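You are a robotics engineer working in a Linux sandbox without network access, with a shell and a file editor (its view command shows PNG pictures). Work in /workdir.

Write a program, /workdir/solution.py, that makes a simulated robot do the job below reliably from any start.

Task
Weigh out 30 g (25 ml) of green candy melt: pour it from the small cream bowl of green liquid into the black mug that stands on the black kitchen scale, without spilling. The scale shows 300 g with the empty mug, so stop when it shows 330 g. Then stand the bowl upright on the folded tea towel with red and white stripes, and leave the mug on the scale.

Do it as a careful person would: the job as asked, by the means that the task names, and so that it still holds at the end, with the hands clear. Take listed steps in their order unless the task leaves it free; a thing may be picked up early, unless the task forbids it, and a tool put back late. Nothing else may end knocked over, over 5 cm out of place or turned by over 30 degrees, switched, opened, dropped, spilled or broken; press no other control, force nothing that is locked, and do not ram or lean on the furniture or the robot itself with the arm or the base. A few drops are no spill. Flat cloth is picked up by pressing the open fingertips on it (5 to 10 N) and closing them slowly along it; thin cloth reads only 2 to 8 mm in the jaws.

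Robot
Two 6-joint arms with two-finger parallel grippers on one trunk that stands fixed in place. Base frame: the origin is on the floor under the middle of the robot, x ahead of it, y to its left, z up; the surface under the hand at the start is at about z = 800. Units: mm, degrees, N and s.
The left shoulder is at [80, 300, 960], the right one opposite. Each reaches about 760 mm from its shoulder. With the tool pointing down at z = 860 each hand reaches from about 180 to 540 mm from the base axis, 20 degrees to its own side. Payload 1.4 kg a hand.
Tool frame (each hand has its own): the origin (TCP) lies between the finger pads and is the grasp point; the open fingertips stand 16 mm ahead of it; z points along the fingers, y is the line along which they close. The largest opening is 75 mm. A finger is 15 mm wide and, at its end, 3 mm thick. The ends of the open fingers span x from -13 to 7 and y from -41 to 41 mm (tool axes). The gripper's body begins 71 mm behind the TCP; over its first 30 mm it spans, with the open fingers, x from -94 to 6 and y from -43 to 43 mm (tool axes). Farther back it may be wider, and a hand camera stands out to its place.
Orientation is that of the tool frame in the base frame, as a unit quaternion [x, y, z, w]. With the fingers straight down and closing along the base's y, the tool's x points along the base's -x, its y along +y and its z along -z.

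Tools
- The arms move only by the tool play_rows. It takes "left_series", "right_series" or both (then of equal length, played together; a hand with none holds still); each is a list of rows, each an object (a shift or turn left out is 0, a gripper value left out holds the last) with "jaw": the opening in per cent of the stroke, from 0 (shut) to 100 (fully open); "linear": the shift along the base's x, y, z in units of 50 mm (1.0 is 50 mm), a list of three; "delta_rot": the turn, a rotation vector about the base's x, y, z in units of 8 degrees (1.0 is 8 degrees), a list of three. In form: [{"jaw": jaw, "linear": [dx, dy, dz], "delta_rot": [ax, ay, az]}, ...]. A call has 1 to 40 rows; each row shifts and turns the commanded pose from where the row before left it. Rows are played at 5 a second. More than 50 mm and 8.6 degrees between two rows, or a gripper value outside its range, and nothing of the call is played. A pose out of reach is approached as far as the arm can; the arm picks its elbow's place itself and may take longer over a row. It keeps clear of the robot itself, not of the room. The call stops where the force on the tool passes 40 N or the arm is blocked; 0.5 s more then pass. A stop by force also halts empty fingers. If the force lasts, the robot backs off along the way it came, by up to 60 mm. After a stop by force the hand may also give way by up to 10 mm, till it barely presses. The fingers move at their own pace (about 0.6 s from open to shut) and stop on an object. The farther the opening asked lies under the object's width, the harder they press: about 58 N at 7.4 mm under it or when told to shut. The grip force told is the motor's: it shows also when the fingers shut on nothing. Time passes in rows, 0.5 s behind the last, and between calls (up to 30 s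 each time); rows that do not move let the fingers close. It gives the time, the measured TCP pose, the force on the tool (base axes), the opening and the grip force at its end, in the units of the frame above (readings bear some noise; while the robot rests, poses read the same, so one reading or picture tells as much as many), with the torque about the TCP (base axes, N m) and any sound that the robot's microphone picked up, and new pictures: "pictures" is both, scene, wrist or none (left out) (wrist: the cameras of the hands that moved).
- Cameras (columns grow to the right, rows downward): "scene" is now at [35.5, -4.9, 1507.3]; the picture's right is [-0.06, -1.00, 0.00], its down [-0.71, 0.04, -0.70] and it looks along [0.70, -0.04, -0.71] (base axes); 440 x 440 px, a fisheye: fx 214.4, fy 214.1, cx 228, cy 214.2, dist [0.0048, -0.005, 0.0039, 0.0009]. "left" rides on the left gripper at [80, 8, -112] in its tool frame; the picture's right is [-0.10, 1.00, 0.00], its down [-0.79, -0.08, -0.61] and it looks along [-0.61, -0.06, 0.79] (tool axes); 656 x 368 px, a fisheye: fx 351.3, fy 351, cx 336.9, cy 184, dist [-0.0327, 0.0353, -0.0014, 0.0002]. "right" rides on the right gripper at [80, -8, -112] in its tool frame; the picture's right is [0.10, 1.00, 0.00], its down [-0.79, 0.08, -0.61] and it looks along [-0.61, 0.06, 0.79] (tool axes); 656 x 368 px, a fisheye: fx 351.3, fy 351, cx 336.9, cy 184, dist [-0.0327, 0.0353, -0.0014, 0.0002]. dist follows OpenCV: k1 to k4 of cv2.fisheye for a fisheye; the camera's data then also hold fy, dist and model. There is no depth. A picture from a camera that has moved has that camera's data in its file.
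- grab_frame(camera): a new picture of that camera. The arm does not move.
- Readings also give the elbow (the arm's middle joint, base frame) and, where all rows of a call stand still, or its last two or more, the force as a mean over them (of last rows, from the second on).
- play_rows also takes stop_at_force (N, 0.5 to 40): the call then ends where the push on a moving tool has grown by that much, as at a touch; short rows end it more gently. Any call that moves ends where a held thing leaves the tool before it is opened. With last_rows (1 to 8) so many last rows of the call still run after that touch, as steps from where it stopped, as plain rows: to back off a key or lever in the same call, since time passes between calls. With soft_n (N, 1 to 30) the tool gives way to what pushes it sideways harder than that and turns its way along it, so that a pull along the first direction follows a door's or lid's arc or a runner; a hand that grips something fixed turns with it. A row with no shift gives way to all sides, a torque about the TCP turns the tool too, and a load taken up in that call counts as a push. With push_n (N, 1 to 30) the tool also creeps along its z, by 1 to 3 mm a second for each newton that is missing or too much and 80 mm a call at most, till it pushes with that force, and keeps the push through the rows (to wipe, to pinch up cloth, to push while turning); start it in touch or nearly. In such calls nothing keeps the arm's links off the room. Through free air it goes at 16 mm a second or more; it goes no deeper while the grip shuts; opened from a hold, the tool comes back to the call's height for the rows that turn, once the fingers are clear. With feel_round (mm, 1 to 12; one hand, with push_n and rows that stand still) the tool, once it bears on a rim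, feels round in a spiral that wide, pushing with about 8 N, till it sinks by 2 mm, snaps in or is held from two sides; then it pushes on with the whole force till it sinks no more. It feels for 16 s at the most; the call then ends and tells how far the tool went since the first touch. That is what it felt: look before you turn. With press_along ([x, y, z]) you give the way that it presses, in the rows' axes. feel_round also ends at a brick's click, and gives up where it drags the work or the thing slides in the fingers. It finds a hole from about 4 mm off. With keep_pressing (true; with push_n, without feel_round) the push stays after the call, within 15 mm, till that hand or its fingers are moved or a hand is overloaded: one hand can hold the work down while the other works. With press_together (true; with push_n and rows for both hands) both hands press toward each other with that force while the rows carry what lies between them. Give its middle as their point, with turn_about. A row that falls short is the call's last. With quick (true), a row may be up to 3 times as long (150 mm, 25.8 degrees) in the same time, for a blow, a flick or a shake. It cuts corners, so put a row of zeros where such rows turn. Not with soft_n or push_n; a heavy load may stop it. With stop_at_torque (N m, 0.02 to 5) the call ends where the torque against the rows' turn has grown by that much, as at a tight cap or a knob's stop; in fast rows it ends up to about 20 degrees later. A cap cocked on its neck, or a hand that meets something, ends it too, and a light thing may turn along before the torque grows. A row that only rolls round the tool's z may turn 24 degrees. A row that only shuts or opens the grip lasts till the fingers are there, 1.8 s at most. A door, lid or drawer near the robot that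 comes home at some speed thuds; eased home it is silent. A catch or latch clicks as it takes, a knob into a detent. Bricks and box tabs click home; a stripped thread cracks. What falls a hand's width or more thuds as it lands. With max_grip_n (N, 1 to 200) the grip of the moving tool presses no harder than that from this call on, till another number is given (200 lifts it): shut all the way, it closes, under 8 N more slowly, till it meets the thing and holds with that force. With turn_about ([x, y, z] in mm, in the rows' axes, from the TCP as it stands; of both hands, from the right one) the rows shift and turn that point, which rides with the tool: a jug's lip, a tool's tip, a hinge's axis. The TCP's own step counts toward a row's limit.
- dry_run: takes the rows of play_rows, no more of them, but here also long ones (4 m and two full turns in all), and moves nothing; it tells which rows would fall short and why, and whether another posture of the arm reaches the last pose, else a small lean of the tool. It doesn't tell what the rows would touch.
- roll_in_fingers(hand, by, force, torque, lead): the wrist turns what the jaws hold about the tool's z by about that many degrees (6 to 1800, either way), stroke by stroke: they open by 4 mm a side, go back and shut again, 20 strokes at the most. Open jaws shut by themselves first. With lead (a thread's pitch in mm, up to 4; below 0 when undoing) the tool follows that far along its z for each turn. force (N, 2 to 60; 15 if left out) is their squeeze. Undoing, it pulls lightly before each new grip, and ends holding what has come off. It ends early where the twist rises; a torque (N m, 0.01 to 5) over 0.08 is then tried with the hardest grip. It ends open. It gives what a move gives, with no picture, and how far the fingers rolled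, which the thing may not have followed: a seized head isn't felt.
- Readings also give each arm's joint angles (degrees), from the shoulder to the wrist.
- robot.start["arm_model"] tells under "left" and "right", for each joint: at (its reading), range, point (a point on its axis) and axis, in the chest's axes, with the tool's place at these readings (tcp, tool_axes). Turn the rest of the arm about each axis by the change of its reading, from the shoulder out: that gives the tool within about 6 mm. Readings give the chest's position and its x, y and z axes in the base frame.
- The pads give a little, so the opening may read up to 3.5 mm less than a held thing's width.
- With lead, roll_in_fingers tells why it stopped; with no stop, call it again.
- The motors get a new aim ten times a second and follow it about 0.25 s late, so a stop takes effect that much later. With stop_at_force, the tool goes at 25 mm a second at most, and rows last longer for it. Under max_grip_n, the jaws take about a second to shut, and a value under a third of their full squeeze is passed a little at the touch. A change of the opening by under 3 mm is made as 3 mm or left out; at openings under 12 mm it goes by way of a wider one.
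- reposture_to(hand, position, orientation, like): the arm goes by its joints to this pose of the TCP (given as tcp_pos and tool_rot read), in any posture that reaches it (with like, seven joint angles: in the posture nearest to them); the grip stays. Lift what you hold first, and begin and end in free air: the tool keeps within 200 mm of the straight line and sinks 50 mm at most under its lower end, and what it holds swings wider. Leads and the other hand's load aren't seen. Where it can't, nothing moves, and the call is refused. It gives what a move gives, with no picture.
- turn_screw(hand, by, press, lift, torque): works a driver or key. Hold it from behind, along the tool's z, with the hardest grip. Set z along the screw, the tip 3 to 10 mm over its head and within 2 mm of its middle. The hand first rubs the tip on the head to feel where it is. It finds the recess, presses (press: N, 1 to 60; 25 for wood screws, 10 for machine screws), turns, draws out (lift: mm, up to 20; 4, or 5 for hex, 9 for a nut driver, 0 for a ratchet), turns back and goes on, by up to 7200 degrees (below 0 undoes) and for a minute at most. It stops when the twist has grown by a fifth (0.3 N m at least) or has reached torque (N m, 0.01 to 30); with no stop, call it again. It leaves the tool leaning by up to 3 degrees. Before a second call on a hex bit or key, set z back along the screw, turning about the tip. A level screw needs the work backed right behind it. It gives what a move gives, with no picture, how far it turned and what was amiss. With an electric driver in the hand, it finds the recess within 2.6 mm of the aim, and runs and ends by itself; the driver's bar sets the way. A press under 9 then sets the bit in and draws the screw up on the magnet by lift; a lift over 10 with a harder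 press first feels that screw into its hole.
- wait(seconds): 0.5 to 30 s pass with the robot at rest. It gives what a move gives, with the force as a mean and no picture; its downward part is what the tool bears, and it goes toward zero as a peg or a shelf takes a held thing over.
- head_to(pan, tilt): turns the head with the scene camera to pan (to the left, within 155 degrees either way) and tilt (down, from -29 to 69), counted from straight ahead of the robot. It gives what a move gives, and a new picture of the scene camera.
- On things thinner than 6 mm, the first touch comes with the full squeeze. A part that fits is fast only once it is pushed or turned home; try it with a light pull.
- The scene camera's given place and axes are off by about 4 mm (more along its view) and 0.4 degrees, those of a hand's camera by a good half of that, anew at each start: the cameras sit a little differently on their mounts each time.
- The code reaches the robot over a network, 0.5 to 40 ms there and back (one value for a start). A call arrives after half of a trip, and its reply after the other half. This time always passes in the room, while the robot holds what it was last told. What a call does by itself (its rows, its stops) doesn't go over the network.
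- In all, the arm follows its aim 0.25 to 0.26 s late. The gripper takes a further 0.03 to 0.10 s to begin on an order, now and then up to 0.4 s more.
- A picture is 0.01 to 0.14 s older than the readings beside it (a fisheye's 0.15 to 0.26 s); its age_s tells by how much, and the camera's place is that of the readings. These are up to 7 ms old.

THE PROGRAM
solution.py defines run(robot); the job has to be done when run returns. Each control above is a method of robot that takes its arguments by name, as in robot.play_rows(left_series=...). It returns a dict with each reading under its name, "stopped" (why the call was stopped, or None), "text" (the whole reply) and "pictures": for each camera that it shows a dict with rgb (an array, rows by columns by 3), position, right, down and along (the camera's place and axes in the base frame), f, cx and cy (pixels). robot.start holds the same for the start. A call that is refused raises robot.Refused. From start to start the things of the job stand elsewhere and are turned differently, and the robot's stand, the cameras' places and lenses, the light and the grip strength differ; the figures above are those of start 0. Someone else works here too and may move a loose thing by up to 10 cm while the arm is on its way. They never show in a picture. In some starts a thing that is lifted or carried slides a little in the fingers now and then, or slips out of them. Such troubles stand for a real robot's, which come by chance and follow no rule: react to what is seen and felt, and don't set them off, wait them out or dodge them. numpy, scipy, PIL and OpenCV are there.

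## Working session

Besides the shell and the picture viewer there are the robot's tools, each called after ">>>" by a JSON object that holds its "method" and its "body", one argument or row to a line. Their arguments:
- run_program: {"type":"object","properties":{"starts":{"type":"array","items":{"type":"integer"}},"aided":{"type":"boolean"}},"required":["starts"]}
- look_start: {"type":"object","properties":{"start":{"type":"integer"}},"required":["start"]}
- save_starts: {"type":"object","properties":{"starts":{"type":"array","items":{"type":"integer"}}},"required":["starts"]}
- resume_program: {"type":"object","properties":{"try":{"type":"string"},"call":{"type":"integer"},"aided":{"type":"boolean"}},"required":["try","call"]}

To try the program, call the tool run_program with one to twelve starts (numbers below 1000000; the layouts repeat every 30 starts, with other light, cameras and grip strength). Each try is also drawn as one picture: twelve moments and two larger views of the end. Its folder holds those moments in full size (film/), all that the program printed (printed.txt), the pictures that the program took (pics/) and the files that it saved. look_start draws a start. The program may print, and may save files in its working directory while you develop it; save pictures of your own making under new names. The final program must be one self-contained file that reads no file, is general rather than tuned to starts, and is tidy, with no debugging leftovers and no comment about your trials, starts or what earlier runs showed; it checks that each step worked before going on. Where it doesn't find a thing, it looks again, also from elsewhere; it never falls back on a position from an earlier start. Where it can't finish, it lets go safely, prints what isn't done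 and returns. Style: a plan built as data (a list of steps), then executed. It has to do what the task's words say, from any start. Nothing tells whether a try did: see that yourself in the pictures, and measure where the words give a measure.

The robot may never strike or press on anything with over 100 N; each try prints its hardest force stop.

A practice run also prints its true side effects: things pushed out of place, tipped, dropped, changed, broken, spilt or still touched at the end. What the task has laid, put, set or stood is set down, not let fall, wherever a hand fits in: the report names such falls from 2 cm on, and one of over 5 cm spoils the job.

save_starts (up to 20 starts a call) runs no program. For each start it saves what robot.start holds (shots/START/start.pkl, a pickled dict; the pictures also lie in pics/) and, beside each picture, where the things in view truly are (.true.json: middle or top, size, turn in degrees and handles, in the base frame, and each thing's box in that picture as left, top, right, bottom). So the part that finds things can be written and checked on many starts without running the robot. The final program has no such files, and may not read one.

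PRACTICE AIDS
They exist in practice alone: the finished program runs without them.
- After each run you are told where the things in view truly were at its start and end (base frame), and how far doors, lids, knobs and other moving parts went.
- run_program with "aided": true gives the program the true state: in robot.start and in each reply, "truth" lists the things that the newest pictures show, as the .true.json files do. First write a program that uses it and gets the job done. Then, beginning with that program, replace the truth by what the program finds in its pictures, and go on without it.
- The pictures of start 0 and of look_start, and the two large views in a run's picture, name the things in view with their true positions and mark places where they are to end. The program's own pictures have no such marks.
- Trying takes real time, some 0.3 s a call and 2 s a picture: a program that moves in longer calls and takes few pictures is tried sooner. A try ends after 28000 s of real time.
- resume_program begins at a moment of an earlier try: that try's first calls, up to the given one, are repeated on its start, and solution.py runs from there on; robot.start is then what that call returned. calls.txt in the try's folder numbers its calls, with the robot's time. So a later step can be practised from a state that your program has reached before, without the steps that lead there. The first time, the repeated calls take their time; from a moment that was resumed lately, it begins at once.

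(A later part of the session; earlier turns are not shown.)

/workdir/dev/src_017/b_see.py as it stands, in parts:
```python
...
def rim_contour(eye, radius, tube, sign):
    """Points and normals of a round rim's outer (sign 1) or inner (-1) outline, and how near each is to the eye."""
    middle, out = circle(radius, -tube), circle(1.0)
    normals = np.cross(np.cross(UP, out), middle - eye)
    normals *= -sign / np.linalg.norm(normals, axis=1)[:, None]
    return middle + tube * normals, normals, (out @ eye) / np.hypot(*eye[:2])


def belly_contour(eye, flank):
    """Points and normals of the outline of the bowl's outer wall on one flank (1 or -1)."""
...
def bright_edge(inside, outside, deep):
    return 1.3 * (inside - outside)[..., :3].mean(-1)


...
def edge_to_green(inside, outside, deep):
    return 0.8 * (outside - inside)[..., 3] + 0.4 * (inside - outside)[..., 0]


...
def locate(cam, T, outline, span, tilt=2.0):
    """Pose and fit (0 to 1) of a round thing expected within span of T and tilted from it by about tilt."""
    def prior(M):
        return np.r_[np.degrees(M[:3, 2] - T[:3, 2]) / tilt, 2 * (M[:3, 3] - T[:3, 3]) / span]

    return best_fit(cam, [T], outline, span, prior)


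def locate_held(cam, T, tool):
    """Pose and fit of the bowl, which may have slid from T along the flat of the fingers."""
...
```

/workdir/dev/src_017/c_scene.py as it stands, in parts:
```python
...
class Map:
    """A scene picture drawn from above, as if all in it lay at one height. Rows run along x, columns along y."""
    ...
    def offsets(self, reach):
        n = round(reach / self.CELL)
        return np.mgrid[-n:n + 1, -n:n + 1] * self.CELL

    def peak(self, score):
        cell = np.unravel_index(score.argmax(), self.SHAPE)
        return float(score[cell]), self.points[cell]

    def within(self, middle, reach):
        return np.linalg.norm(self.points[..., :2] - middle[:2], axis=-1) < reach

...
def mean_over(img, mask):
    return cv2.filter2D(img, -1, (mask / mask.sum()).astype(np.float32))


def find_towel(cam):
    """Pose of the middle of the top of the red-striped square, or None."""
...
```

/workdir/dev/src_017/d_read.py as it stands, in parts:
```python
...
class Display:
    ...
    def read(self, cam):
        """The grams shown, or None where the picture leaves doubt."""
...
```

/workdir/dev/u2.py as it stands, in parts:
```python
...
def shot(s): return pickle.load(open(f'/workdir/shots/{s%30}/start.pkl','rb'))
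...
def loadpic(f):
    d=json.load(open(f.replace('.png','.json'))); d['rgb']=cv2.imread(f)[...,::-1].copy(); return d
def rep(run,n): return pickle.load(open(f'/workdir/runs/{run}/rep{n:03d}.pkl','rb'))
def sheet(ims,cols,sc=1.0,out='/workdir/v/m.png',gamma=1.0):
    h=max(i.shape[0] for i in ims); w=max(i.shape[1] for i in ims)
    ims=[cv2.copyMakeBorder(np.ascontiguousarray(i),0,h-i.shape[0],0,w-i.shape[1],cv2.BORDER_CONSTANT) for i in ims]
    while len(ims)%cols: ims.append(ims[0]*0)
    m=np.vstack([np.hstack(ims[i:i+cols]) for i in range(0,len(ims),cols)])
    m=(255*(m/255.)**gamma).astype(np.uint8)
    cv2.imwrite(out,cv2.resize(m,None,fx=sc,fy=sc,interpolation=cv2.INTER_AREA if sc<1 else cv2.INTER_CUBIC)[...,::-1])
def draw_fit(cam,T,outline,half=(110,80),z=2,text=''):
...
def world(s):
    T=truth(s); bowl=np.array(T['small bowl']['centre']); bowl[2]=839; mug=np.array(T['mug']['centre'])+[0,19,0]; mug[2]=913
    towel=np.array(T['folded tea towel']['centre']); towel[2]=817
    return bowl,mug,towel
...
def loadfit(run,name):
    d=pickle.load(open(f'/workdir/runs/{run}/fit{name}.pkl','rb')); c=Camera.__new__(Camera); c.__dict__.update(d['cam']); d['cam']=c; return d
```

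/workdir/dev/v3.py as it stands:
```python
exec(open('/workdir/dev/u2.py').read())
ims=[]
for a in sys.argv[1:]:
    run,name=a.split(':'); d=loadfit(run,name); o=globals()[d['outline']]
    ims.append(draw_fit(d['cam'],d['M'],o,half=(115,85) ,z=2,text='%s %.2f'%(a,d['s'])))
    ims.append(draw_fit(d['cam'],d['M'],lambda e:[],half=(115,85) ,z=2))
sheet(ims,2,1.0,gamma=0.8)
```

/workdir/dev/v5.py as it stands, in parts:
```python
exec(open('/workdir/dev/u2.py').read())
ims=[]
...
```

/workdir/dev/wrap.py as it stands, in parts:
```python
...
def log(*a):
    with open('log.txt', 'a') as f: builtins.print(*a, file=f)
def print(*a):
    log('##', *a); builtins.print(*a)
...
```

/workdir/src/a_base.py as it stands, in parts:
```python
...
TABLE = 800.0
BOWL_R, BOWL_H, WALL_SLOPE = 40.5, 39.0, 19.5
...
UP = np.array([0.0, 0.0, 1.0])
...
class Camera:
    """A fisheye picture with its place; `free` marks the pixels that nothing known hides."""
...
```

```bash
cd /workdir; cat dev/u2.py; python3 dev/v3.py 019_start26:009b 019_start26:012b 019_start26:015b
```

```text
import pickle, json, glob, sys, os
for f in sorted(glob.glob('/workdir/src/[a-z]_*.py')): exec(compile(open(f).read(),f,'exec'))
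np.set_printoptions(precision=1, suppress=True, linewidth=170)
def shot(s): return pickle.load(open(f'/workdir/shots/{s%30}/start.pkl','rb'))
def truth(s):
    t={}
    for c in ['scene','left','right']:
        for x in json.load(open(f'/workdir/shots/{s%30}/pics/000_{c}.true.json'))['things']: t[x['name']]=x
    return t
def loadpic(f):
    d=json.load(open(f.replace('.png','.json'))); d['rgb']=cv2.imread(f)[...,::-1].copy(); return d
def rep(run,n): return pickle.load(open(f'/workdir/runs/{run}/rep{n:03d}.pkl','rb'))
def sheet(ims,cols,sc=1.0,out='/workdir/v/m.png',gamma=1.0):
    h=max(i.shape[0] for i in ims); w=max(i.shape[1] for i in ims)
    ims=[cv2.copyMakeBorder(np.ascontiguousarray(i),0,h-i.shape[0],0,w-i.shape[1],cv2.BORDER_CONSTANT) for i in ims]
    while len(ims)%cols: ims.append(ims[0]*0)
    m=np.vstack([np.hstack(ims[i:i+cols]) for i in range(0,len(ims),cols)])
    m=(255*(m/255.)**gamma).astype(np.uint8)
    cv2.imwrite(out,cv2.resize(m,None,fx=sc,fy=sc,interpolation=cv2.INTER_AREA if sc<1 else cv2.INTER_CUBIC)[...,::-1])
def draw_fit(cam,T,outline,half=(110,80),z=2,text=''):
    c=cam.project(T[:3,3]-10*T[:3,2])
    M=np.array([[z,0,z*(half[0]-c[0])],[0,z,z*(half[1]-c[1])]])
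    im=cv2.warpAffine(cam.rgb,M,(2*half[0]*z,2*half[1]*z),flags=cv2.INTER_CUBIC)
    for _,uv,n,k in drawn(cam,T,outline):
        for p,g in zip(uv,sample(cam.free,uv)>0.9):
            x=M@[p[0],p[1],1]; cv2.circle(im,(int(round(x[0])),int(round(x[1]))),1,(0,255,255) if g else (255,0,255),-1)
    cv2.putText(im,text,(3,14),0,0.5,(255,255,255),1)
    return im
if os.path.exists('/workdir/v/m.png'): os.remove('/workdir/v/m.png')
class Fake:
    def __init__(s,st): s.start=st
def world(s):
    T=truth(s); bowl=np.array(T['small bowl']['centre']); bowl[2]=839; mug=np.array(T['mug']['centre'])+[0,19,0]; mug[2]=913
    towel=np.array(T['folded tea towel']['centre']); towel[2]=817
    return bowl,mug,towel
def rpose(r,h): return pose(r[h+'_tcp_pos'],Rot.from_quat(r[h+'_tool_rot']).as_matrix())
_m={}
def oldcam(run,n):
    r=rep(run,n); h=[k for k in r['pictures']][0]; s=int(run.split('start')[1]); st=shot(s)
    if (run,h) not in _m:
        lens=Camera(loadpic(f'/workdir/runs/{run}/pics/000_{h}.png')); mount=np.linalg.inv(rpose(st,h))@pose(lens.p,lens.R)
        mount[:3,3]+=camera_shift(lens.placed(mount),st[h+'_width']); _m[run,h]=lens,mount
    lens,mount=_m[run,h]; P=rpose(r,h); cam=lens.placed(P@mount); cam.rgb=r['pictures'][h]['rgb']
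    for f in fingers(r[h+'_width']): cam.hide_behind(apply(P,f))
    return cam,P,r
def loadfit(run,name):
    d=pickle.load(open(f'/workdir/runs/{run}/fit{name}.pkl','rb')); c=Camera.__new__(Camera); c.__dict__.update(d['cam']); d['cam']=c; return d
```

View /workdir/dev/o.png

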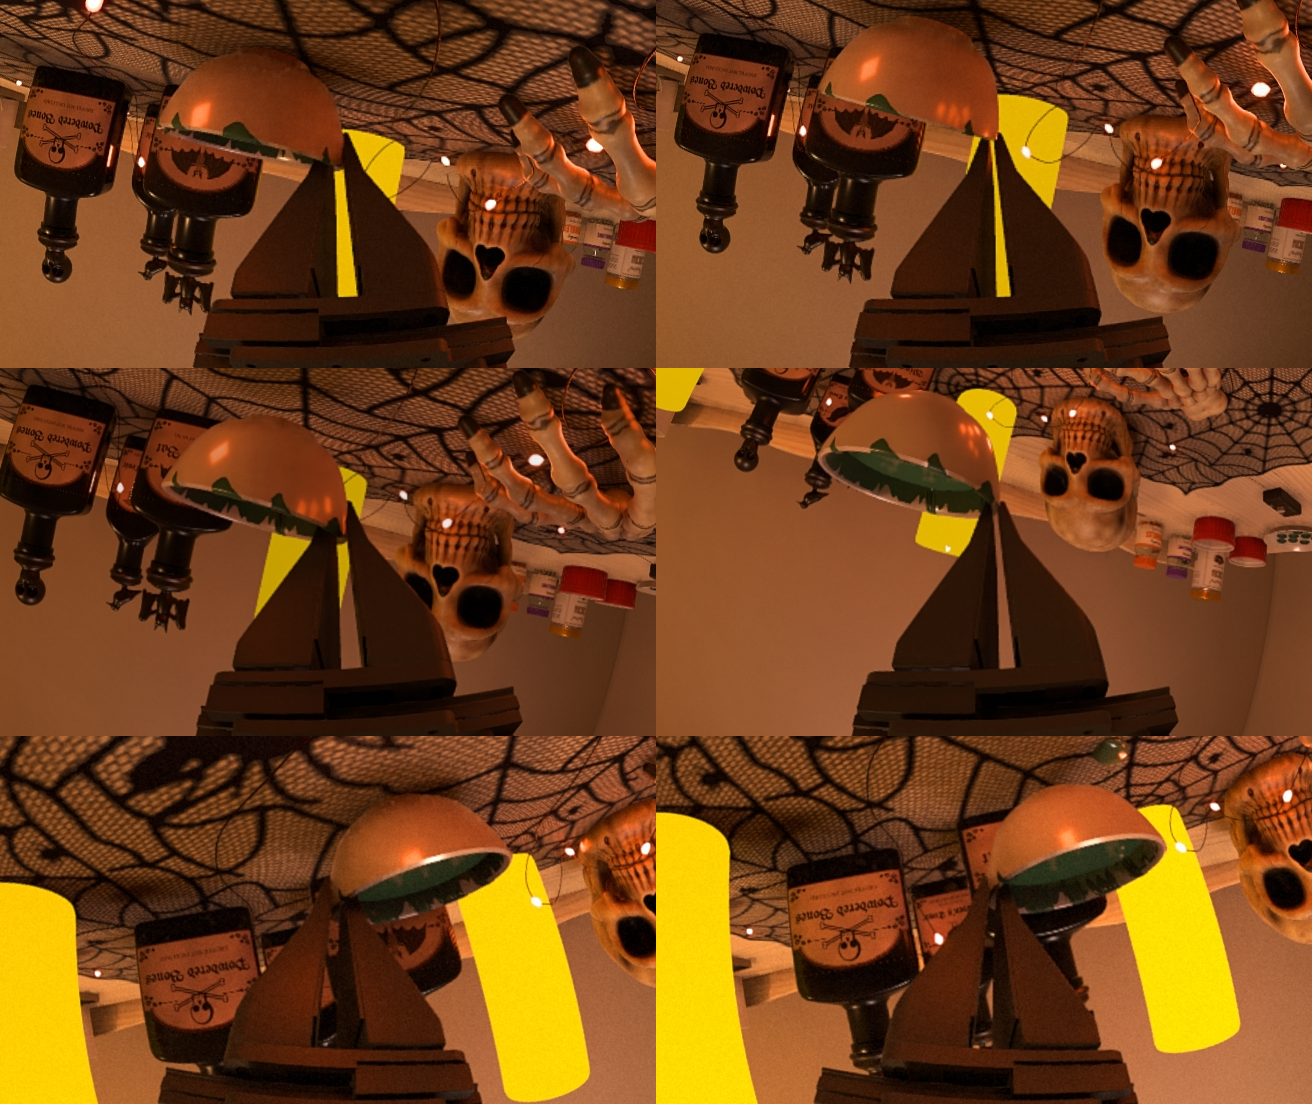

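View /workdir/v/m.png

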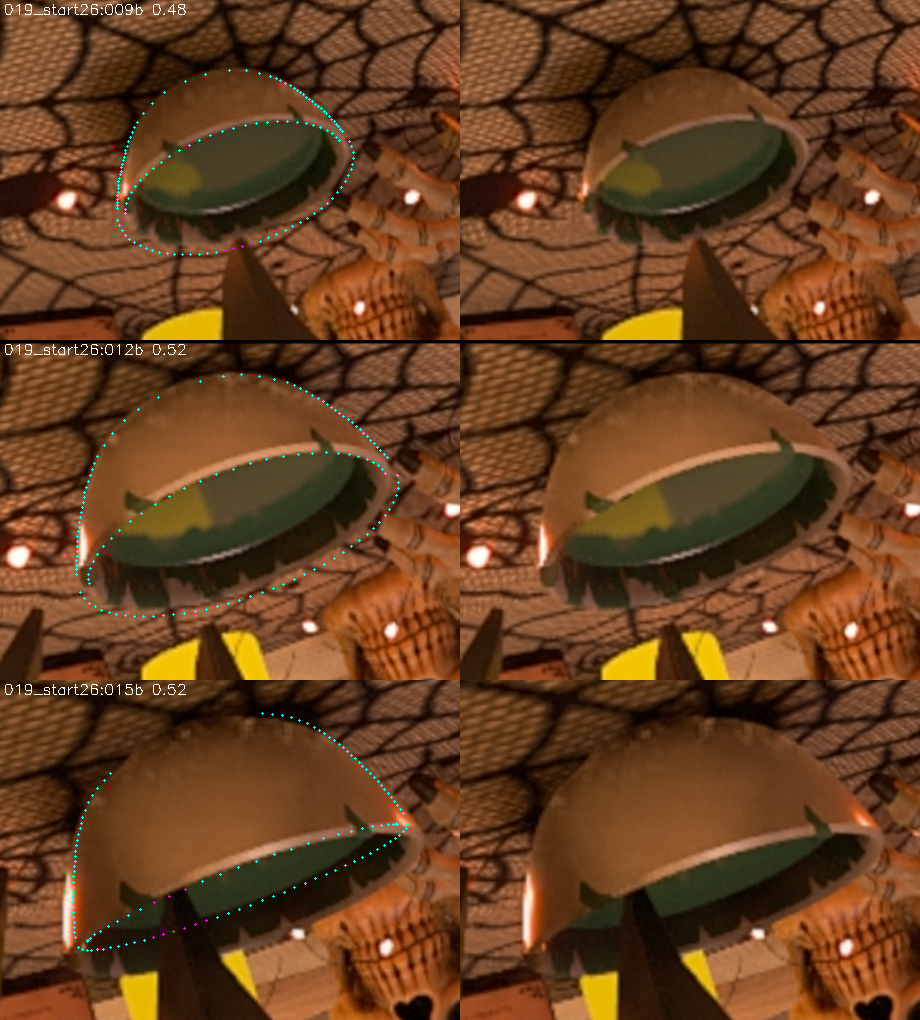

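```bash
cd /workdir; cat > dev/t24.py <<'E'
exec(open('/workdir/dev/u2.py').read())
from multiprocessing import Pool
cv2.setNumThreads(1)
V=sys.argv[1]
old_outline=bowl_outline
def far2(inside, outside, deep):
    return bright_edge(inside, outside, deep) * np.clip((0.04 - np.maximum(inside, outside)[..., 3]) / 0.12, 0, 1)
def to_dark(inside, outside, deep):
    return edge_to_green(inside, outside, deep) * np.clip((0.0 - inside[..., 3]) / 0.1, 0, 1)
def bowl_outline(eye):
    if V=='old': return old_outline(eye)
    parts = [(*belly_contour(eye, flank), wall_edge) for flank in (-1, 1)]
    points, normals, near = rim_contour(eye, BOWL_R - 1.3, 1.3, -1)
    if eye[2] < 0.06 * np.linalg.norm(eye):
        return parts + [(points[near > 0.35], normals[near > 0.35], wall_edge)]
    parts.append((points[near > 0.25], normals[near > 0.25], edge_to_green))
    if V in 'bc': parts.append((points[near < 0]-0.7*UP, normals[near < 0], to_dark))
    if V=='c': return parts
    points, normals, near = rim_contour(eye, BOWL_R - 1.3, 1.3, 1)
    return parts + [(points[near < 0.25], normals[near < 0.25], far2)]
def one(f):
    run=f.split('/')[1]; name=f[-8:-4]; d=loadfit(run,name)
    if name[-1]=='h': M,s=locate_held(d['cam'],d['T'],d['tool'])
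    else: M,s=locate(d['cam'],d['T'],bowl_outline,d['span'])
    return (run,name),(M,s)
fs=sorted(glob.glob('runs/01[5-9]*/fit*[bh].pkl')+glob.glob('runs/02*/fit*[bh].pkl'))
with Pool(os.cpu_count()) as p: res=dict(p.map(one,fs))
pickle.dump(res,open(f'/tmp/res_{V}.pkl','wb')); print(V,len(res),np.mean([s for _,s in res.values()]))
E
nproc; export OMP_NUM_THREADS=1 OPENBLAS_NUM_THREADS=1; for v in old a b c; do timeout 280 python3 dev/t24.py $v; done
```

```text
2
old 253 0.6115904758635459
a 253 0.6116255897306333
b 253 0.5908797940277595
c 253 0.600587685470008
```

```bash
cd /workdir; cat > dev/t25.py <<'E'
exec(open('/workdir/dev/u2.py').read())
Vs=sys.argv[1:]
R={v:pickle.load(open(f'/tmp/res_{v}.pkl','rb')) for v in Vs}
ims=[]; ds={v:[] for v in Vs}
for k in R[Vs[0]]:
    d=loadfit(*k); P=np.array([R[v][k][0][:3,3] for v in Vs]); far=np.linalg.norm(P-d['cam'].p,axis=1)
    for v,f in zip(Vs,far): ds[v].append(f-far[0])
    if np.linalg.norm(P-P.mean(0),axis=1).max()>float(os.environ.get('TH',3.5)):
        print(k,far,[round(R[v][k][1],2) for v in Vs])
        for v in Vs: ims.append(draw_fit(d['cam'],R[v][k][0],bowl_outline,half=(105,75),z=1,text='%s %s %s %.2f'%(k[0][1:].replace('_start',':'),k[1],v,R[v][k][1])))
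for v in Vs: print(v,np.percentile(ds[v],[5,25,50,75,95]))
sheet(ims[:len(Vs)*7],len(Vs),1.5,gamma=0.75)
E
python3 dev/t25.py old a b c
```

```text
('015_start23', '009b') [236.5 236.5 237.7 244.6] [0.4, 0.4, 0.42, 0.39]
('016_start32', '009b') [242.9 242.9 244.4 248.5] [0.59, 0.59, 0.57, 0.6]
('016_start32', '058b') [151.  154.2 151.8 156.7] [0.48, 0.55, 0.49, 0.51]
('016_start62', '012b') [163.9 152.  145.6 134.5] [0.28, 0.26, 0.33, 0.54]
('016_start62', '015b') [126.  131.9 132.  124.9] [0.62, 0.49, 0.49, 0.48]
('016_start91', '049b') [152.3 152.4 156.5 151.6] [0.62, 0.61, 0.65, 0.59]
('016_start91', '056b') [150.4 150.4 156.7 149.6] [0.63, 0.63, 0.63, 0.62]
('017_start10', '009b') [233.3 233.3 234.3 239.3] [0.62, 0.61, 0.56, 0.55]
('017_start10', '012b') [164.  163.9 164.1 157.8] [0.65, 0.65, 0.56, 0.61]
('017_start3', '009b') [254.3 254.3 256.  265.2] [0.54, 0.54, 0.5, 0.52]
('017_start4', '009b') [270.1 270.1 270.3 276.1] [0.62, 0.62, 0.54, 0.56]
('017_start5', '148h') [155.2 155.4 155.4 151.1] [0.7, 0.7, 0.7, 0.56]
('017_start50', '009b') [256.  255.2 255.7 262.3] [0.57, 0.56, 0.49, 0.52]
('017_start50', '012b') [173.6 173.4 173.6 161.8] [0.54, 0.55, 0.49, 0.46]
('017_start53', '009b') [252.8 252.7 254.3 258. ] [0.52, 0.52, 0.51, 0.52]
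('017_start53', '058b') [231.2 231.2 246.1 248.4] [0.41, 0.41, 0.43, 0.56]
('017_start61', '030b') [276.5 276.5 242.3 270.6] [0.34, 0.34, 0.23, 0.21]
('017_start61', '037b') [276.5 276.7 235.2 259.2] [0.34, 0.33, 0.23, 0.25]
('017_start61', '044b') [242.7 242.7 242.8 266.8] [0.29, 0.29, 0.22, 0.24]
('017_start61', '051b') [242.  242.  241.5 264.8] [0.31, 0.31, 0.23, 0.22]
('017_start61', '058b') [276.5 242.  241.9 263.1] [0.32, 0.3, 0.23, 0.23]
('017_start61', '065b') [276.8 276.6 243.1 265.5] [0.35, 0.35, 0.25, 0.2]
('017_start61', '072b') [275.2 275.3 241.1 271.5] [0.33, 0.33, 0.22, 0.24]
('017_start8', '009b') [243.8 243.8 240.4 248.9] [0.49, 0.49, 0.45, 0.52]
('019_start10', '009b') [225.5 225.5 225.5 230.7] [0.64, 0.63, 0.56, 0.57]
('019_start26', '009b') [230.2 230.2 234.8 238.8] [0.48, 0.48, 0.49, 0.55]
('019_start26', '015b') [161.3 148.5 150.8 148.6] [0.52, 0.47, 0.46, 0.46]
('019_start53', '009b') [239.9 239.9 241.7 246.3] [0.52, 0.52, 0.52, 0.53]
('019_start53', '024b') [138.9 144.1 139.3 139.4] [0.58, 0.61, 0.56, 0.58]
old [0. 0. 0. 0. 0.]
a [-0.2  0.   0.   0.   0.5]
b [-2.7 -0.1  0.   0.2  1.7]
c [-4.  -0.4  0.   0.6  5.4]
```

View /workdir/v/m.png

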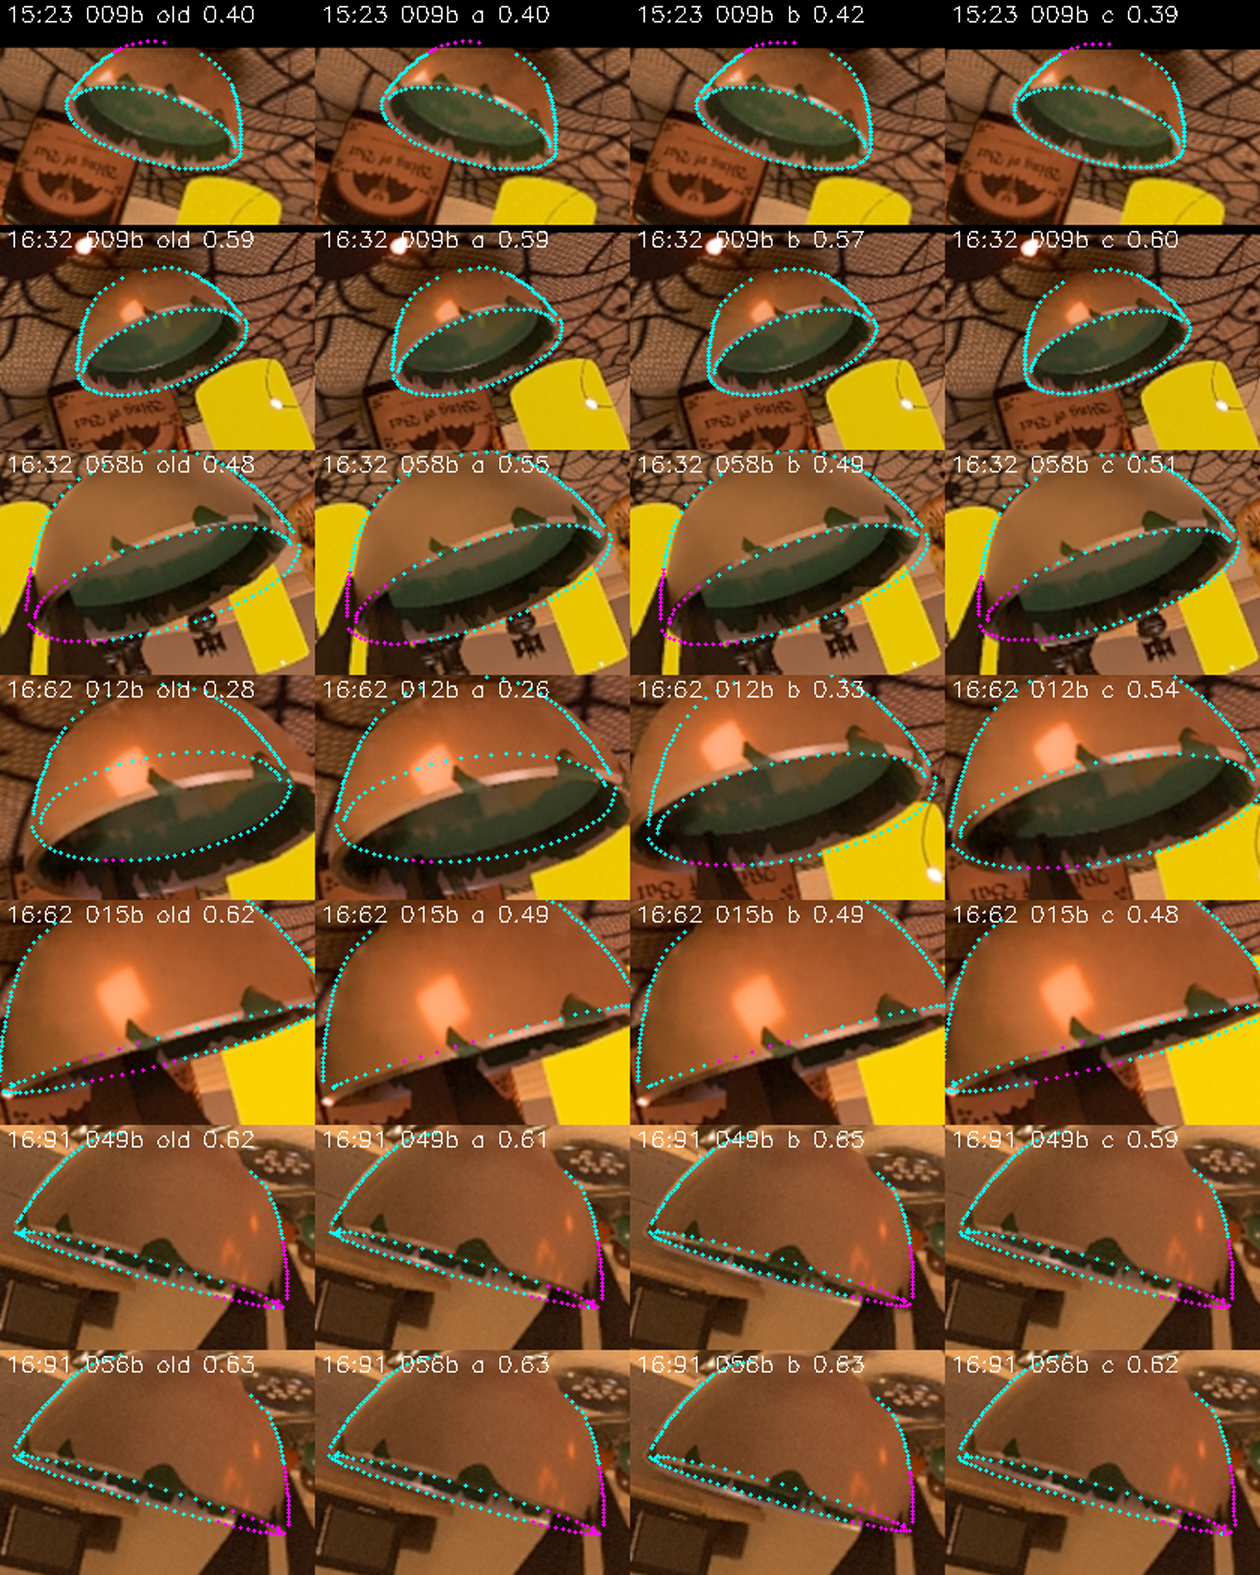

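```bash
cd /workdir; ls runs/019_start12/film runs/017_start72/film; python3 - <<'E'
import cv2,glob
for r in ('019_start12','017_start72'):
    fs=sorted(glob.glob(f'runs/{r}/film/*')); print(cv2.imread(fs[0]).shape)
E
```

```text
runs/017_start72/film:
00_0s.png
01_31s.png
02_85s.png
03_121s.png
04_158s.png
05_193s.png
06_204s.png
07_219s.png
08_224s.png
09_230s.png
10_238s.png
11_241s.png

runs/019_start12/film:
00_0s.png
01_10s.png
02_11s.png
03_26s.png
04_38s.png
05_49s.png
06_55s.png
07_80s.png
08_98s.png
09_108s.png
10_114s.png
11_123s.png
(400, 640, 3)
(400, 640, 3)
```

View /workdir/runs/019_start12/film.png

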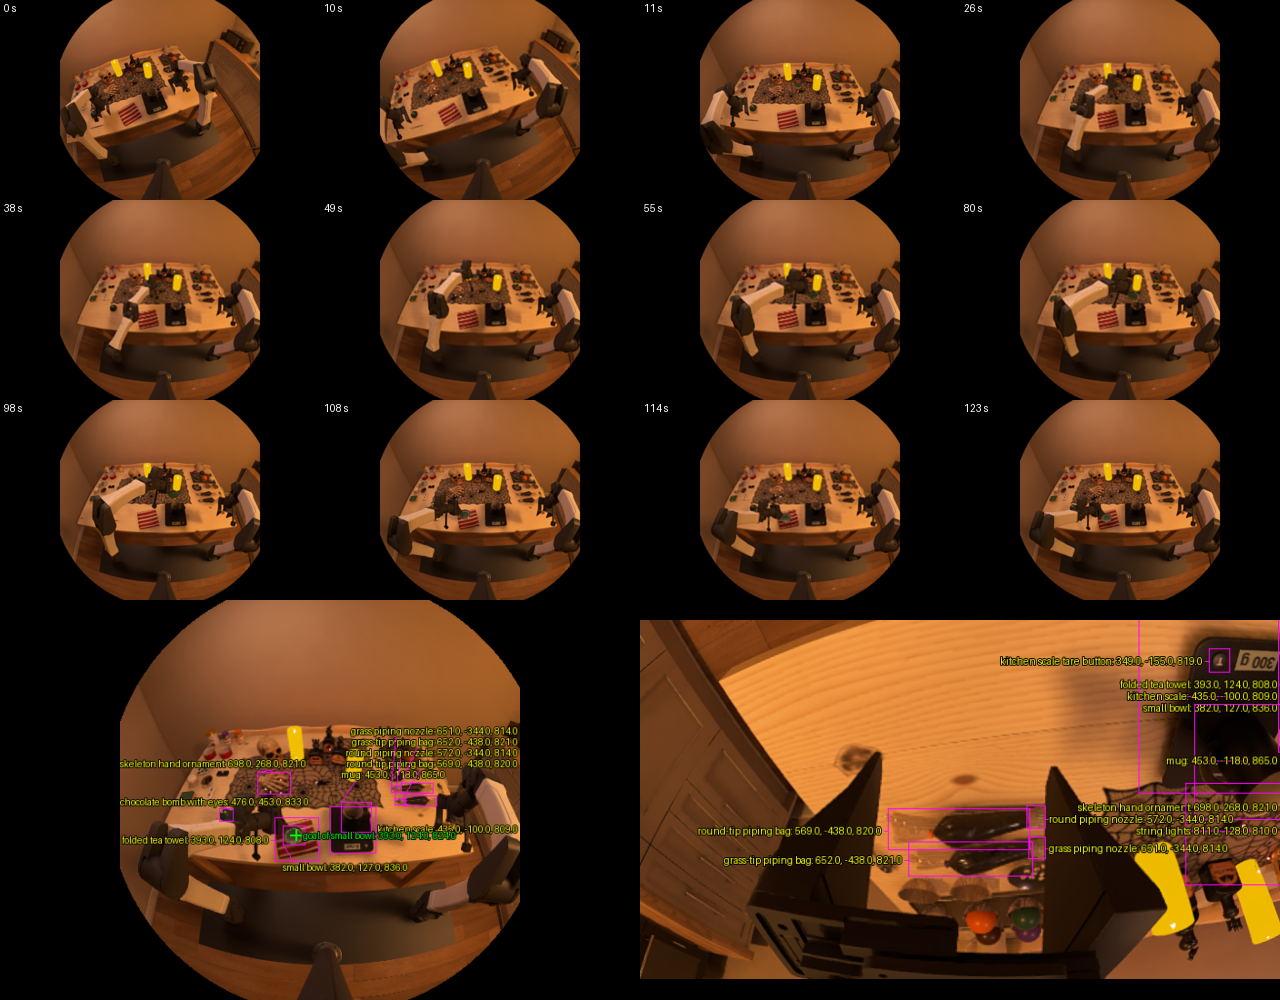

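```bash
cd /workdir; cat dev/v5.py; python3 dev/v5.py runs/017*
```

```text
exec(open('/workdir/dev/u2.py').read())
ims=[]
for run in sys.argv[1:]:
    f=sorted(glob.glob(f'runs/{run}/pics/*_scene.png'))[-1]
    for f in sorted(glob.glob(f'runs/{run}/pics/*_scene.png'))[::-1]:
        cam=Camera(loadpic(f))
        if abs(cam.R[1,2])<0.05 and abs(cam.R[2,2]+0.766)<0.03: break
    tw=find_towel(cam); c=cam.project(tw[:3,3]).astype(int)
    im=cv2.resize(cam.rgb[c[1]-45:c[1]+35,c[0]-40:c[0]+40],None,fx=3,fy=3,interpolation=cv2.INTER_CUBIC)
    top=Map(cam,tw[2,3]+BOWL_H); r=np.hypot(*top.offsets(56))
    green=np.clip(-top.red/0.35,0,1)*(top.colour[...,1]<math.log(190))
    disc=mean_over(green,r<BOWL_R-6)-mean_over(green,abs(r-BOWL_R-5)<4)
    sh=np.sqrt(abs(mean_over(top.light**2,r<BOWL_R-14)-mean_over(top.light,r<BOWL_R-14)**2))
    sc,p=top.peak(disc*top.within(tw[:3,3],80)); s2,p2=top.peak((disc-sh)*top.within(tw[:3,3],80))
    cv2.putText(im,'%s %.2f %.2f'%(run[4:],sc,s2),(3,14),0,0.5,(255,255,255),1); ims.append(im); print(run,f[-13:],p,p2,'%.2f %.2f'%(sc,s2))
sheet(ims,6)Traceback (most recent call last):
  File "/workdir/dev/v5.py", line 4, in <module>
    f=sorted(glob.glob(f'runs/{run}/pics/*_scene.png'))[-1]
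      ~~~~~~~~~~~~~~~~~~~~~~~~~~~~~~~~~~~~~~~~~~~~~~~~~^^^^
IndexError: list index out of range
```

View /workdir/v/m.png

```text
The path /workdir/v/m.png does not exist. Please provide a valid path.
```

```bash
cd /workdir; python3 dev/v5.py $(ls runs | grep 017_)
```

```text
017_start10 199_scene.png [286.  32. 856.] [282.  32. 856.] 0.33 0.01
017_start13 236_scene.png [432. 212. 856.] [428. 210. 856.] 0.67 0.26
017_start3 202_scene.png [366. 116. 856.] [366. 116. 856.] 0.88 0.79
017_start31 192_scene.png [376. 122. 856.] [376. 122. 856.] 0.87 0.77
017_start4 208_scene.png [374. 208. 856.] [372. 208. 856.] 0.89 0.80
017_start5 189_scene.png [364.  54. 856.] [364.  54. 856.] 0.84 0.72
017_start50 198_scene.png [464.  94. 856.] [462.  92. 856.] 0.74 0.42
017_start53 265_scene.png [386. 204. 856.] [384. 202. 856.] 0.87 0.78
017_start61 088_scene.png [438. 180. 856.] [ 100. -600.  856.] 0.02 0.00
017_start7 158_scene.png [438. 294. 856.] [436. 292. 856.] 0.85 0.77
017_start72 231_scene.png [396. 126. 856.] [392. 126. 856.] 0.74 0.38
017_start8 176_scene.png [406. 120. 856.] [402. 120. 856.] 0.85 0.53
```

View /workdir/v/m.png

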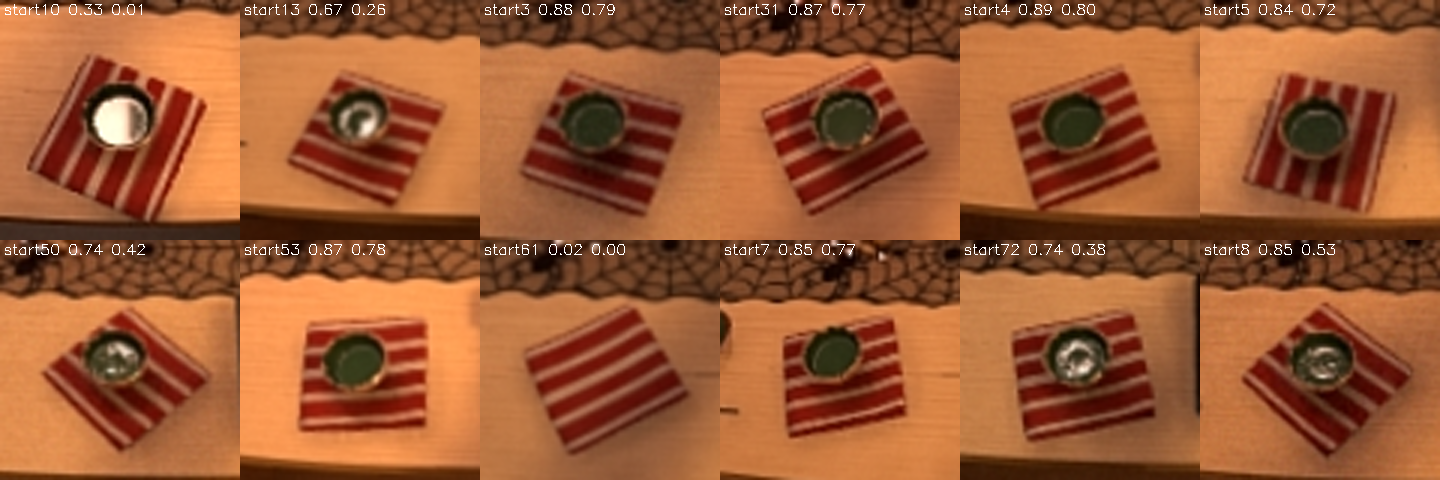

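```bash
cd /workdir; cat > dev/t26.py <<'E'
exec(open('/workdir/dev/u2.py').read())
def scores(cam, ground):
    top = Map(cam, ground + BOWL_H)
    r = np.hypot(*top.offsets(56))
    yellow = (top.colour[..., 1] > math.log(150)) & (top.colour[..., 2] < top.colour[..., 1] - 0.9)
    green = np.clip(-top.red / 0.35, 0, 1) * ~yellow
    disc = mean_over(green, r < BOWL_R - 6) - mean_over(green, abs(r - BOWL_R - 5) < 4)
    sh = np.sqrt(abs(mean_over(top.light ** 2, r < BOWL_R - 14) - mean_over(top.light, r < BOWL_R - 14) ** 2))
    return top, disc, sh
print('table')
items=[(s,Camera(shot(s)['pictures']['scene']),world(s)[0]) for s in range(30)]
for run in sorted(glob.glob('runs/01[5-9]*')):
    try: r=rep(run[5:],5)
    except: continue
    if 'head_to' not in open(run+'/calls.txt').read().split('\n')[4]: continue
    s=int(run.split('start')[1]); items.append((run[5:],Camera(r['pictures']['scene']),world(s)[0]))
for s,cam,b in items:
    top,disc,sh=scores(cam,TABLE); w=top.within(np.array([450,0]),430); n=top.within(b,40)
    out=[]
    for sc in (disc,disc-sh,disc-np.minimum(sh,0.15)): out.append('%.2f/%.2f'%(top.peak(sc*n)[0],top.peak(sc*w*~n)[0]))
    print(s,out,top.peak(disc*w*~n)[1][:2])
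print('towel')
for run in sorted(glob.glob('runs/017*')):
    for f in sorted(glob.glob(f'{run}/pics/*_scene.png'))[::-1]:
        cam=Camera(loadpic(f))
        if abs(cam.R[1,2])<0.05 and abs(cam.R[2,2]+0.766)<0.03: break
    tw=find_towel(cam); top,disc,sh=scores(cam,tw[2,3]); print(run,'%.2f'%top.peak(disc*top.within(tw[:3,3],80))[0])
E
python3 dev/t26.py
```

```text
table
0 ['0.79/0.26', '0.74/0.13', '0.74/0.13'] [418. 384.]
1 ['0.82/0.23', '0.77/0.11', '0.77/0.11'] [414. 404.]
2 ['0.82/0.59', '0.76/0.38', '0.76/0.44'] [366. 308.]
3 ['0.77/0.38', '0.72/0.23', '0.72/0.23'] [420. 352.]
4 ['0.75/0.36', '0.72/0.28', '0.72/0.28'] [436. -38.]
5 ['0.75/0.28', '0.72/0.12', '0.72/0.13'] [468. 340.]
6 ['0.78/0.32', '0.72/0.14', '0.72/0.17'] [406. 302.]
7 ['0.75/0.28', '0.71/0.21', '0.71/0.21'] [442. -30.]
8 ['0.79/0.28', '0.76/0.16', '0.76/0.16'] [ 438. -190.]
9 ['0.80/0.60', '0.72/0.38', '0.72/0.45'] [370. 300.]
10 ['0.84/0.62', '0.78/0.39', '0.78/0.47'] [374. 298.]
11 ['0.79/0.22', '0.74/0.09', '0.74/0.09'] [422. 408.]
12 ['0.81/0.18', '0.75/0.07', '0.75/0.07'] [412. -82.]
13 ['0.76/0.21', '0.73/0.12', '0.73/0.12'] [478. -94.]
14 ['0.79/0.22', '0.75/0.08', '0.75/0.08'] [ 364. -132.]
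15 ['0.79/0.59', '0.75/0.39', '0.75/0.44'] [374. 356.]
16 ['0.79/0.26', '0.74/0.07', '0.74/0.11'] [482. 428.]
17 ['0.81/0.62', '0.77/0.42', '0.77/0.47'] [380. 300.]
18 ['0.80/0.26', '0.76/0.13', '0.76/0.13'] [472. 350.]
19 ['0.79/0.25', '0.76/0.08', '0.76/0.10'] [474. 352.]
20 ['0.78/0.21', '0.75/0.12', '0.75/0.12'] [702. -60.]
21 ['0.81/0.26', '0.78/0.11', '0.78/0.11'] [426. 396.]
22 ['0.80/0.21', '0.76/0.09', '0.76/0.09'] [576. 326.]
23 ['0.77/0.24', '0.73/0.15', '0.73/0.15'] [418. -30.]
24 ['0.83/0.37', '0.77/0.23', '0.77/0.23'] [384. -86.]
25 ['0.81/0.44', '0.78/0.30', '0.78/0.30'] [406. 350.]
26 ['0.84/0.35', '0.80/0.23', '0.80/0.23'] [410. 398.]
27 ['0.80/0.23', '0.77/0.07', '0.77/0.08'] [410. 404.]
28 ['0.82/0.25', '0.77/0.08', '0.77/0.10'] [482. 304.]
29 ['0.78/0.34', '0.74/0.17', '0.74/0.19'] [408. 400.]
015_start2 ['0.81/0.57', '0.76/0.28', '0.76/0.42'] [370. 312.]
015_start23 ['0.78/0.34', '0.75/0.28', '0.75/0.28'] [430. -54.]
015_start26 ['0.86/0.60', '0.82/0.34', '0.82/0.45'] [416. 402.]
016_start102 ['0.82/0.19', '0.78/0.08', '0.78/0.08'] [416. -90.]
016_start31 ['0.76/0.62', '0.73/0.36', '0.73/0.47'] [422. 400.]
016_start32 ['0.82/0.58', '0.77/0.29', '0.77/0.43'] [370. 302.]
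016_start42 ['0.81/0.28', '0.77/0.20', '0.77/0.20'] [430. -94.]
016_start61 ['0.79/0.58', '0.76/0.33', '0.76/0.43'] [424. 396.]
016_start62 ['0.84/0.65', '0.78/0.38', '0.78/0.50'] [378. 310.]
016_start72 ['0.83/0.34', '0.78/0.23', '0.78/0.23'] [442. -98.]
016_start91 ['0.78/0.57', '0.75/0.31', '0.75/0.42'] [420. 400.]
017_start10 ['0.87/0.62', '0.82/0.34', '0.82/0.47'] [376. 306.]
017_start13 ['0.77/0.23', '0.74/0.13', '0.74/0.13'] [472. -94.]
017_start3 ['0.81/0.56', '0.77/0.32', '0.77/0.41'] [428. 362.]
017_start31 ['0.77/0.60', '0.75/0.35', '0.75/0.45'] [418. 400.]
017_start4 ['0.76/0.37', '0.72/0.28', '0.72/0.28'] [422. -48.]
017_start5 ['0.81/0.57', '0.78/0.32', '0.78/0.42'] [474. 354.]
017_start50 ['0.76/0.58', '0.73/0.33', '0.73/0.43'] [532. 406.]
017_start53 ['0.73/0.22', '0.70/0.10', '0.70/0.10'] [874. -70.]
017_start61 ['0.77/0.58', '0.73/0.33', '0.73/0.43'] [430. 394.]
017_start7 ['0.76/0.31', '0.72/0.24', '0.72/0.24'] [422. -46.]
017_start72 ['0.83/0.30', '0.78/0.20', '0.78/0.20'] [ 440. -100.]
017_start8 ['0.80/0.60', '0.75/0.37', '0.75/0.45'] [466. 354.]
019_start10 ['0.86/0.62', '0.82/0.33', '0.82/0.47'] [376. 306.]
019_start12 ['0.81/0.24', '0.75/0.07', '0.75/0.09'] [466. 428.]
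019_start26 ['0.88/0.59', '0.84/0.34', '0.84/0.44'] [414. 402.]
019_start53 ['0.74/0.22', '0.70/0.10', '0.70/0.10'] [872. -74.]
019_start61 ['0.78/0.59', '0.75/0.33', '0.75/0.44'] [426. 396.]
towel
runs/017_start10 0.73
runs/017_start13 0.72
runs/017_start3 0.88
runs/017_start31 0.87
runs/017_start4 0.89
runs/017_start5 0.84
runs/017_start50 0.75
runs/017_start53 0.87
runs/017_start61 0.02
runs/017_start7 0.85
runs/017_start72 0.76
runs/017_start8 0.85
```

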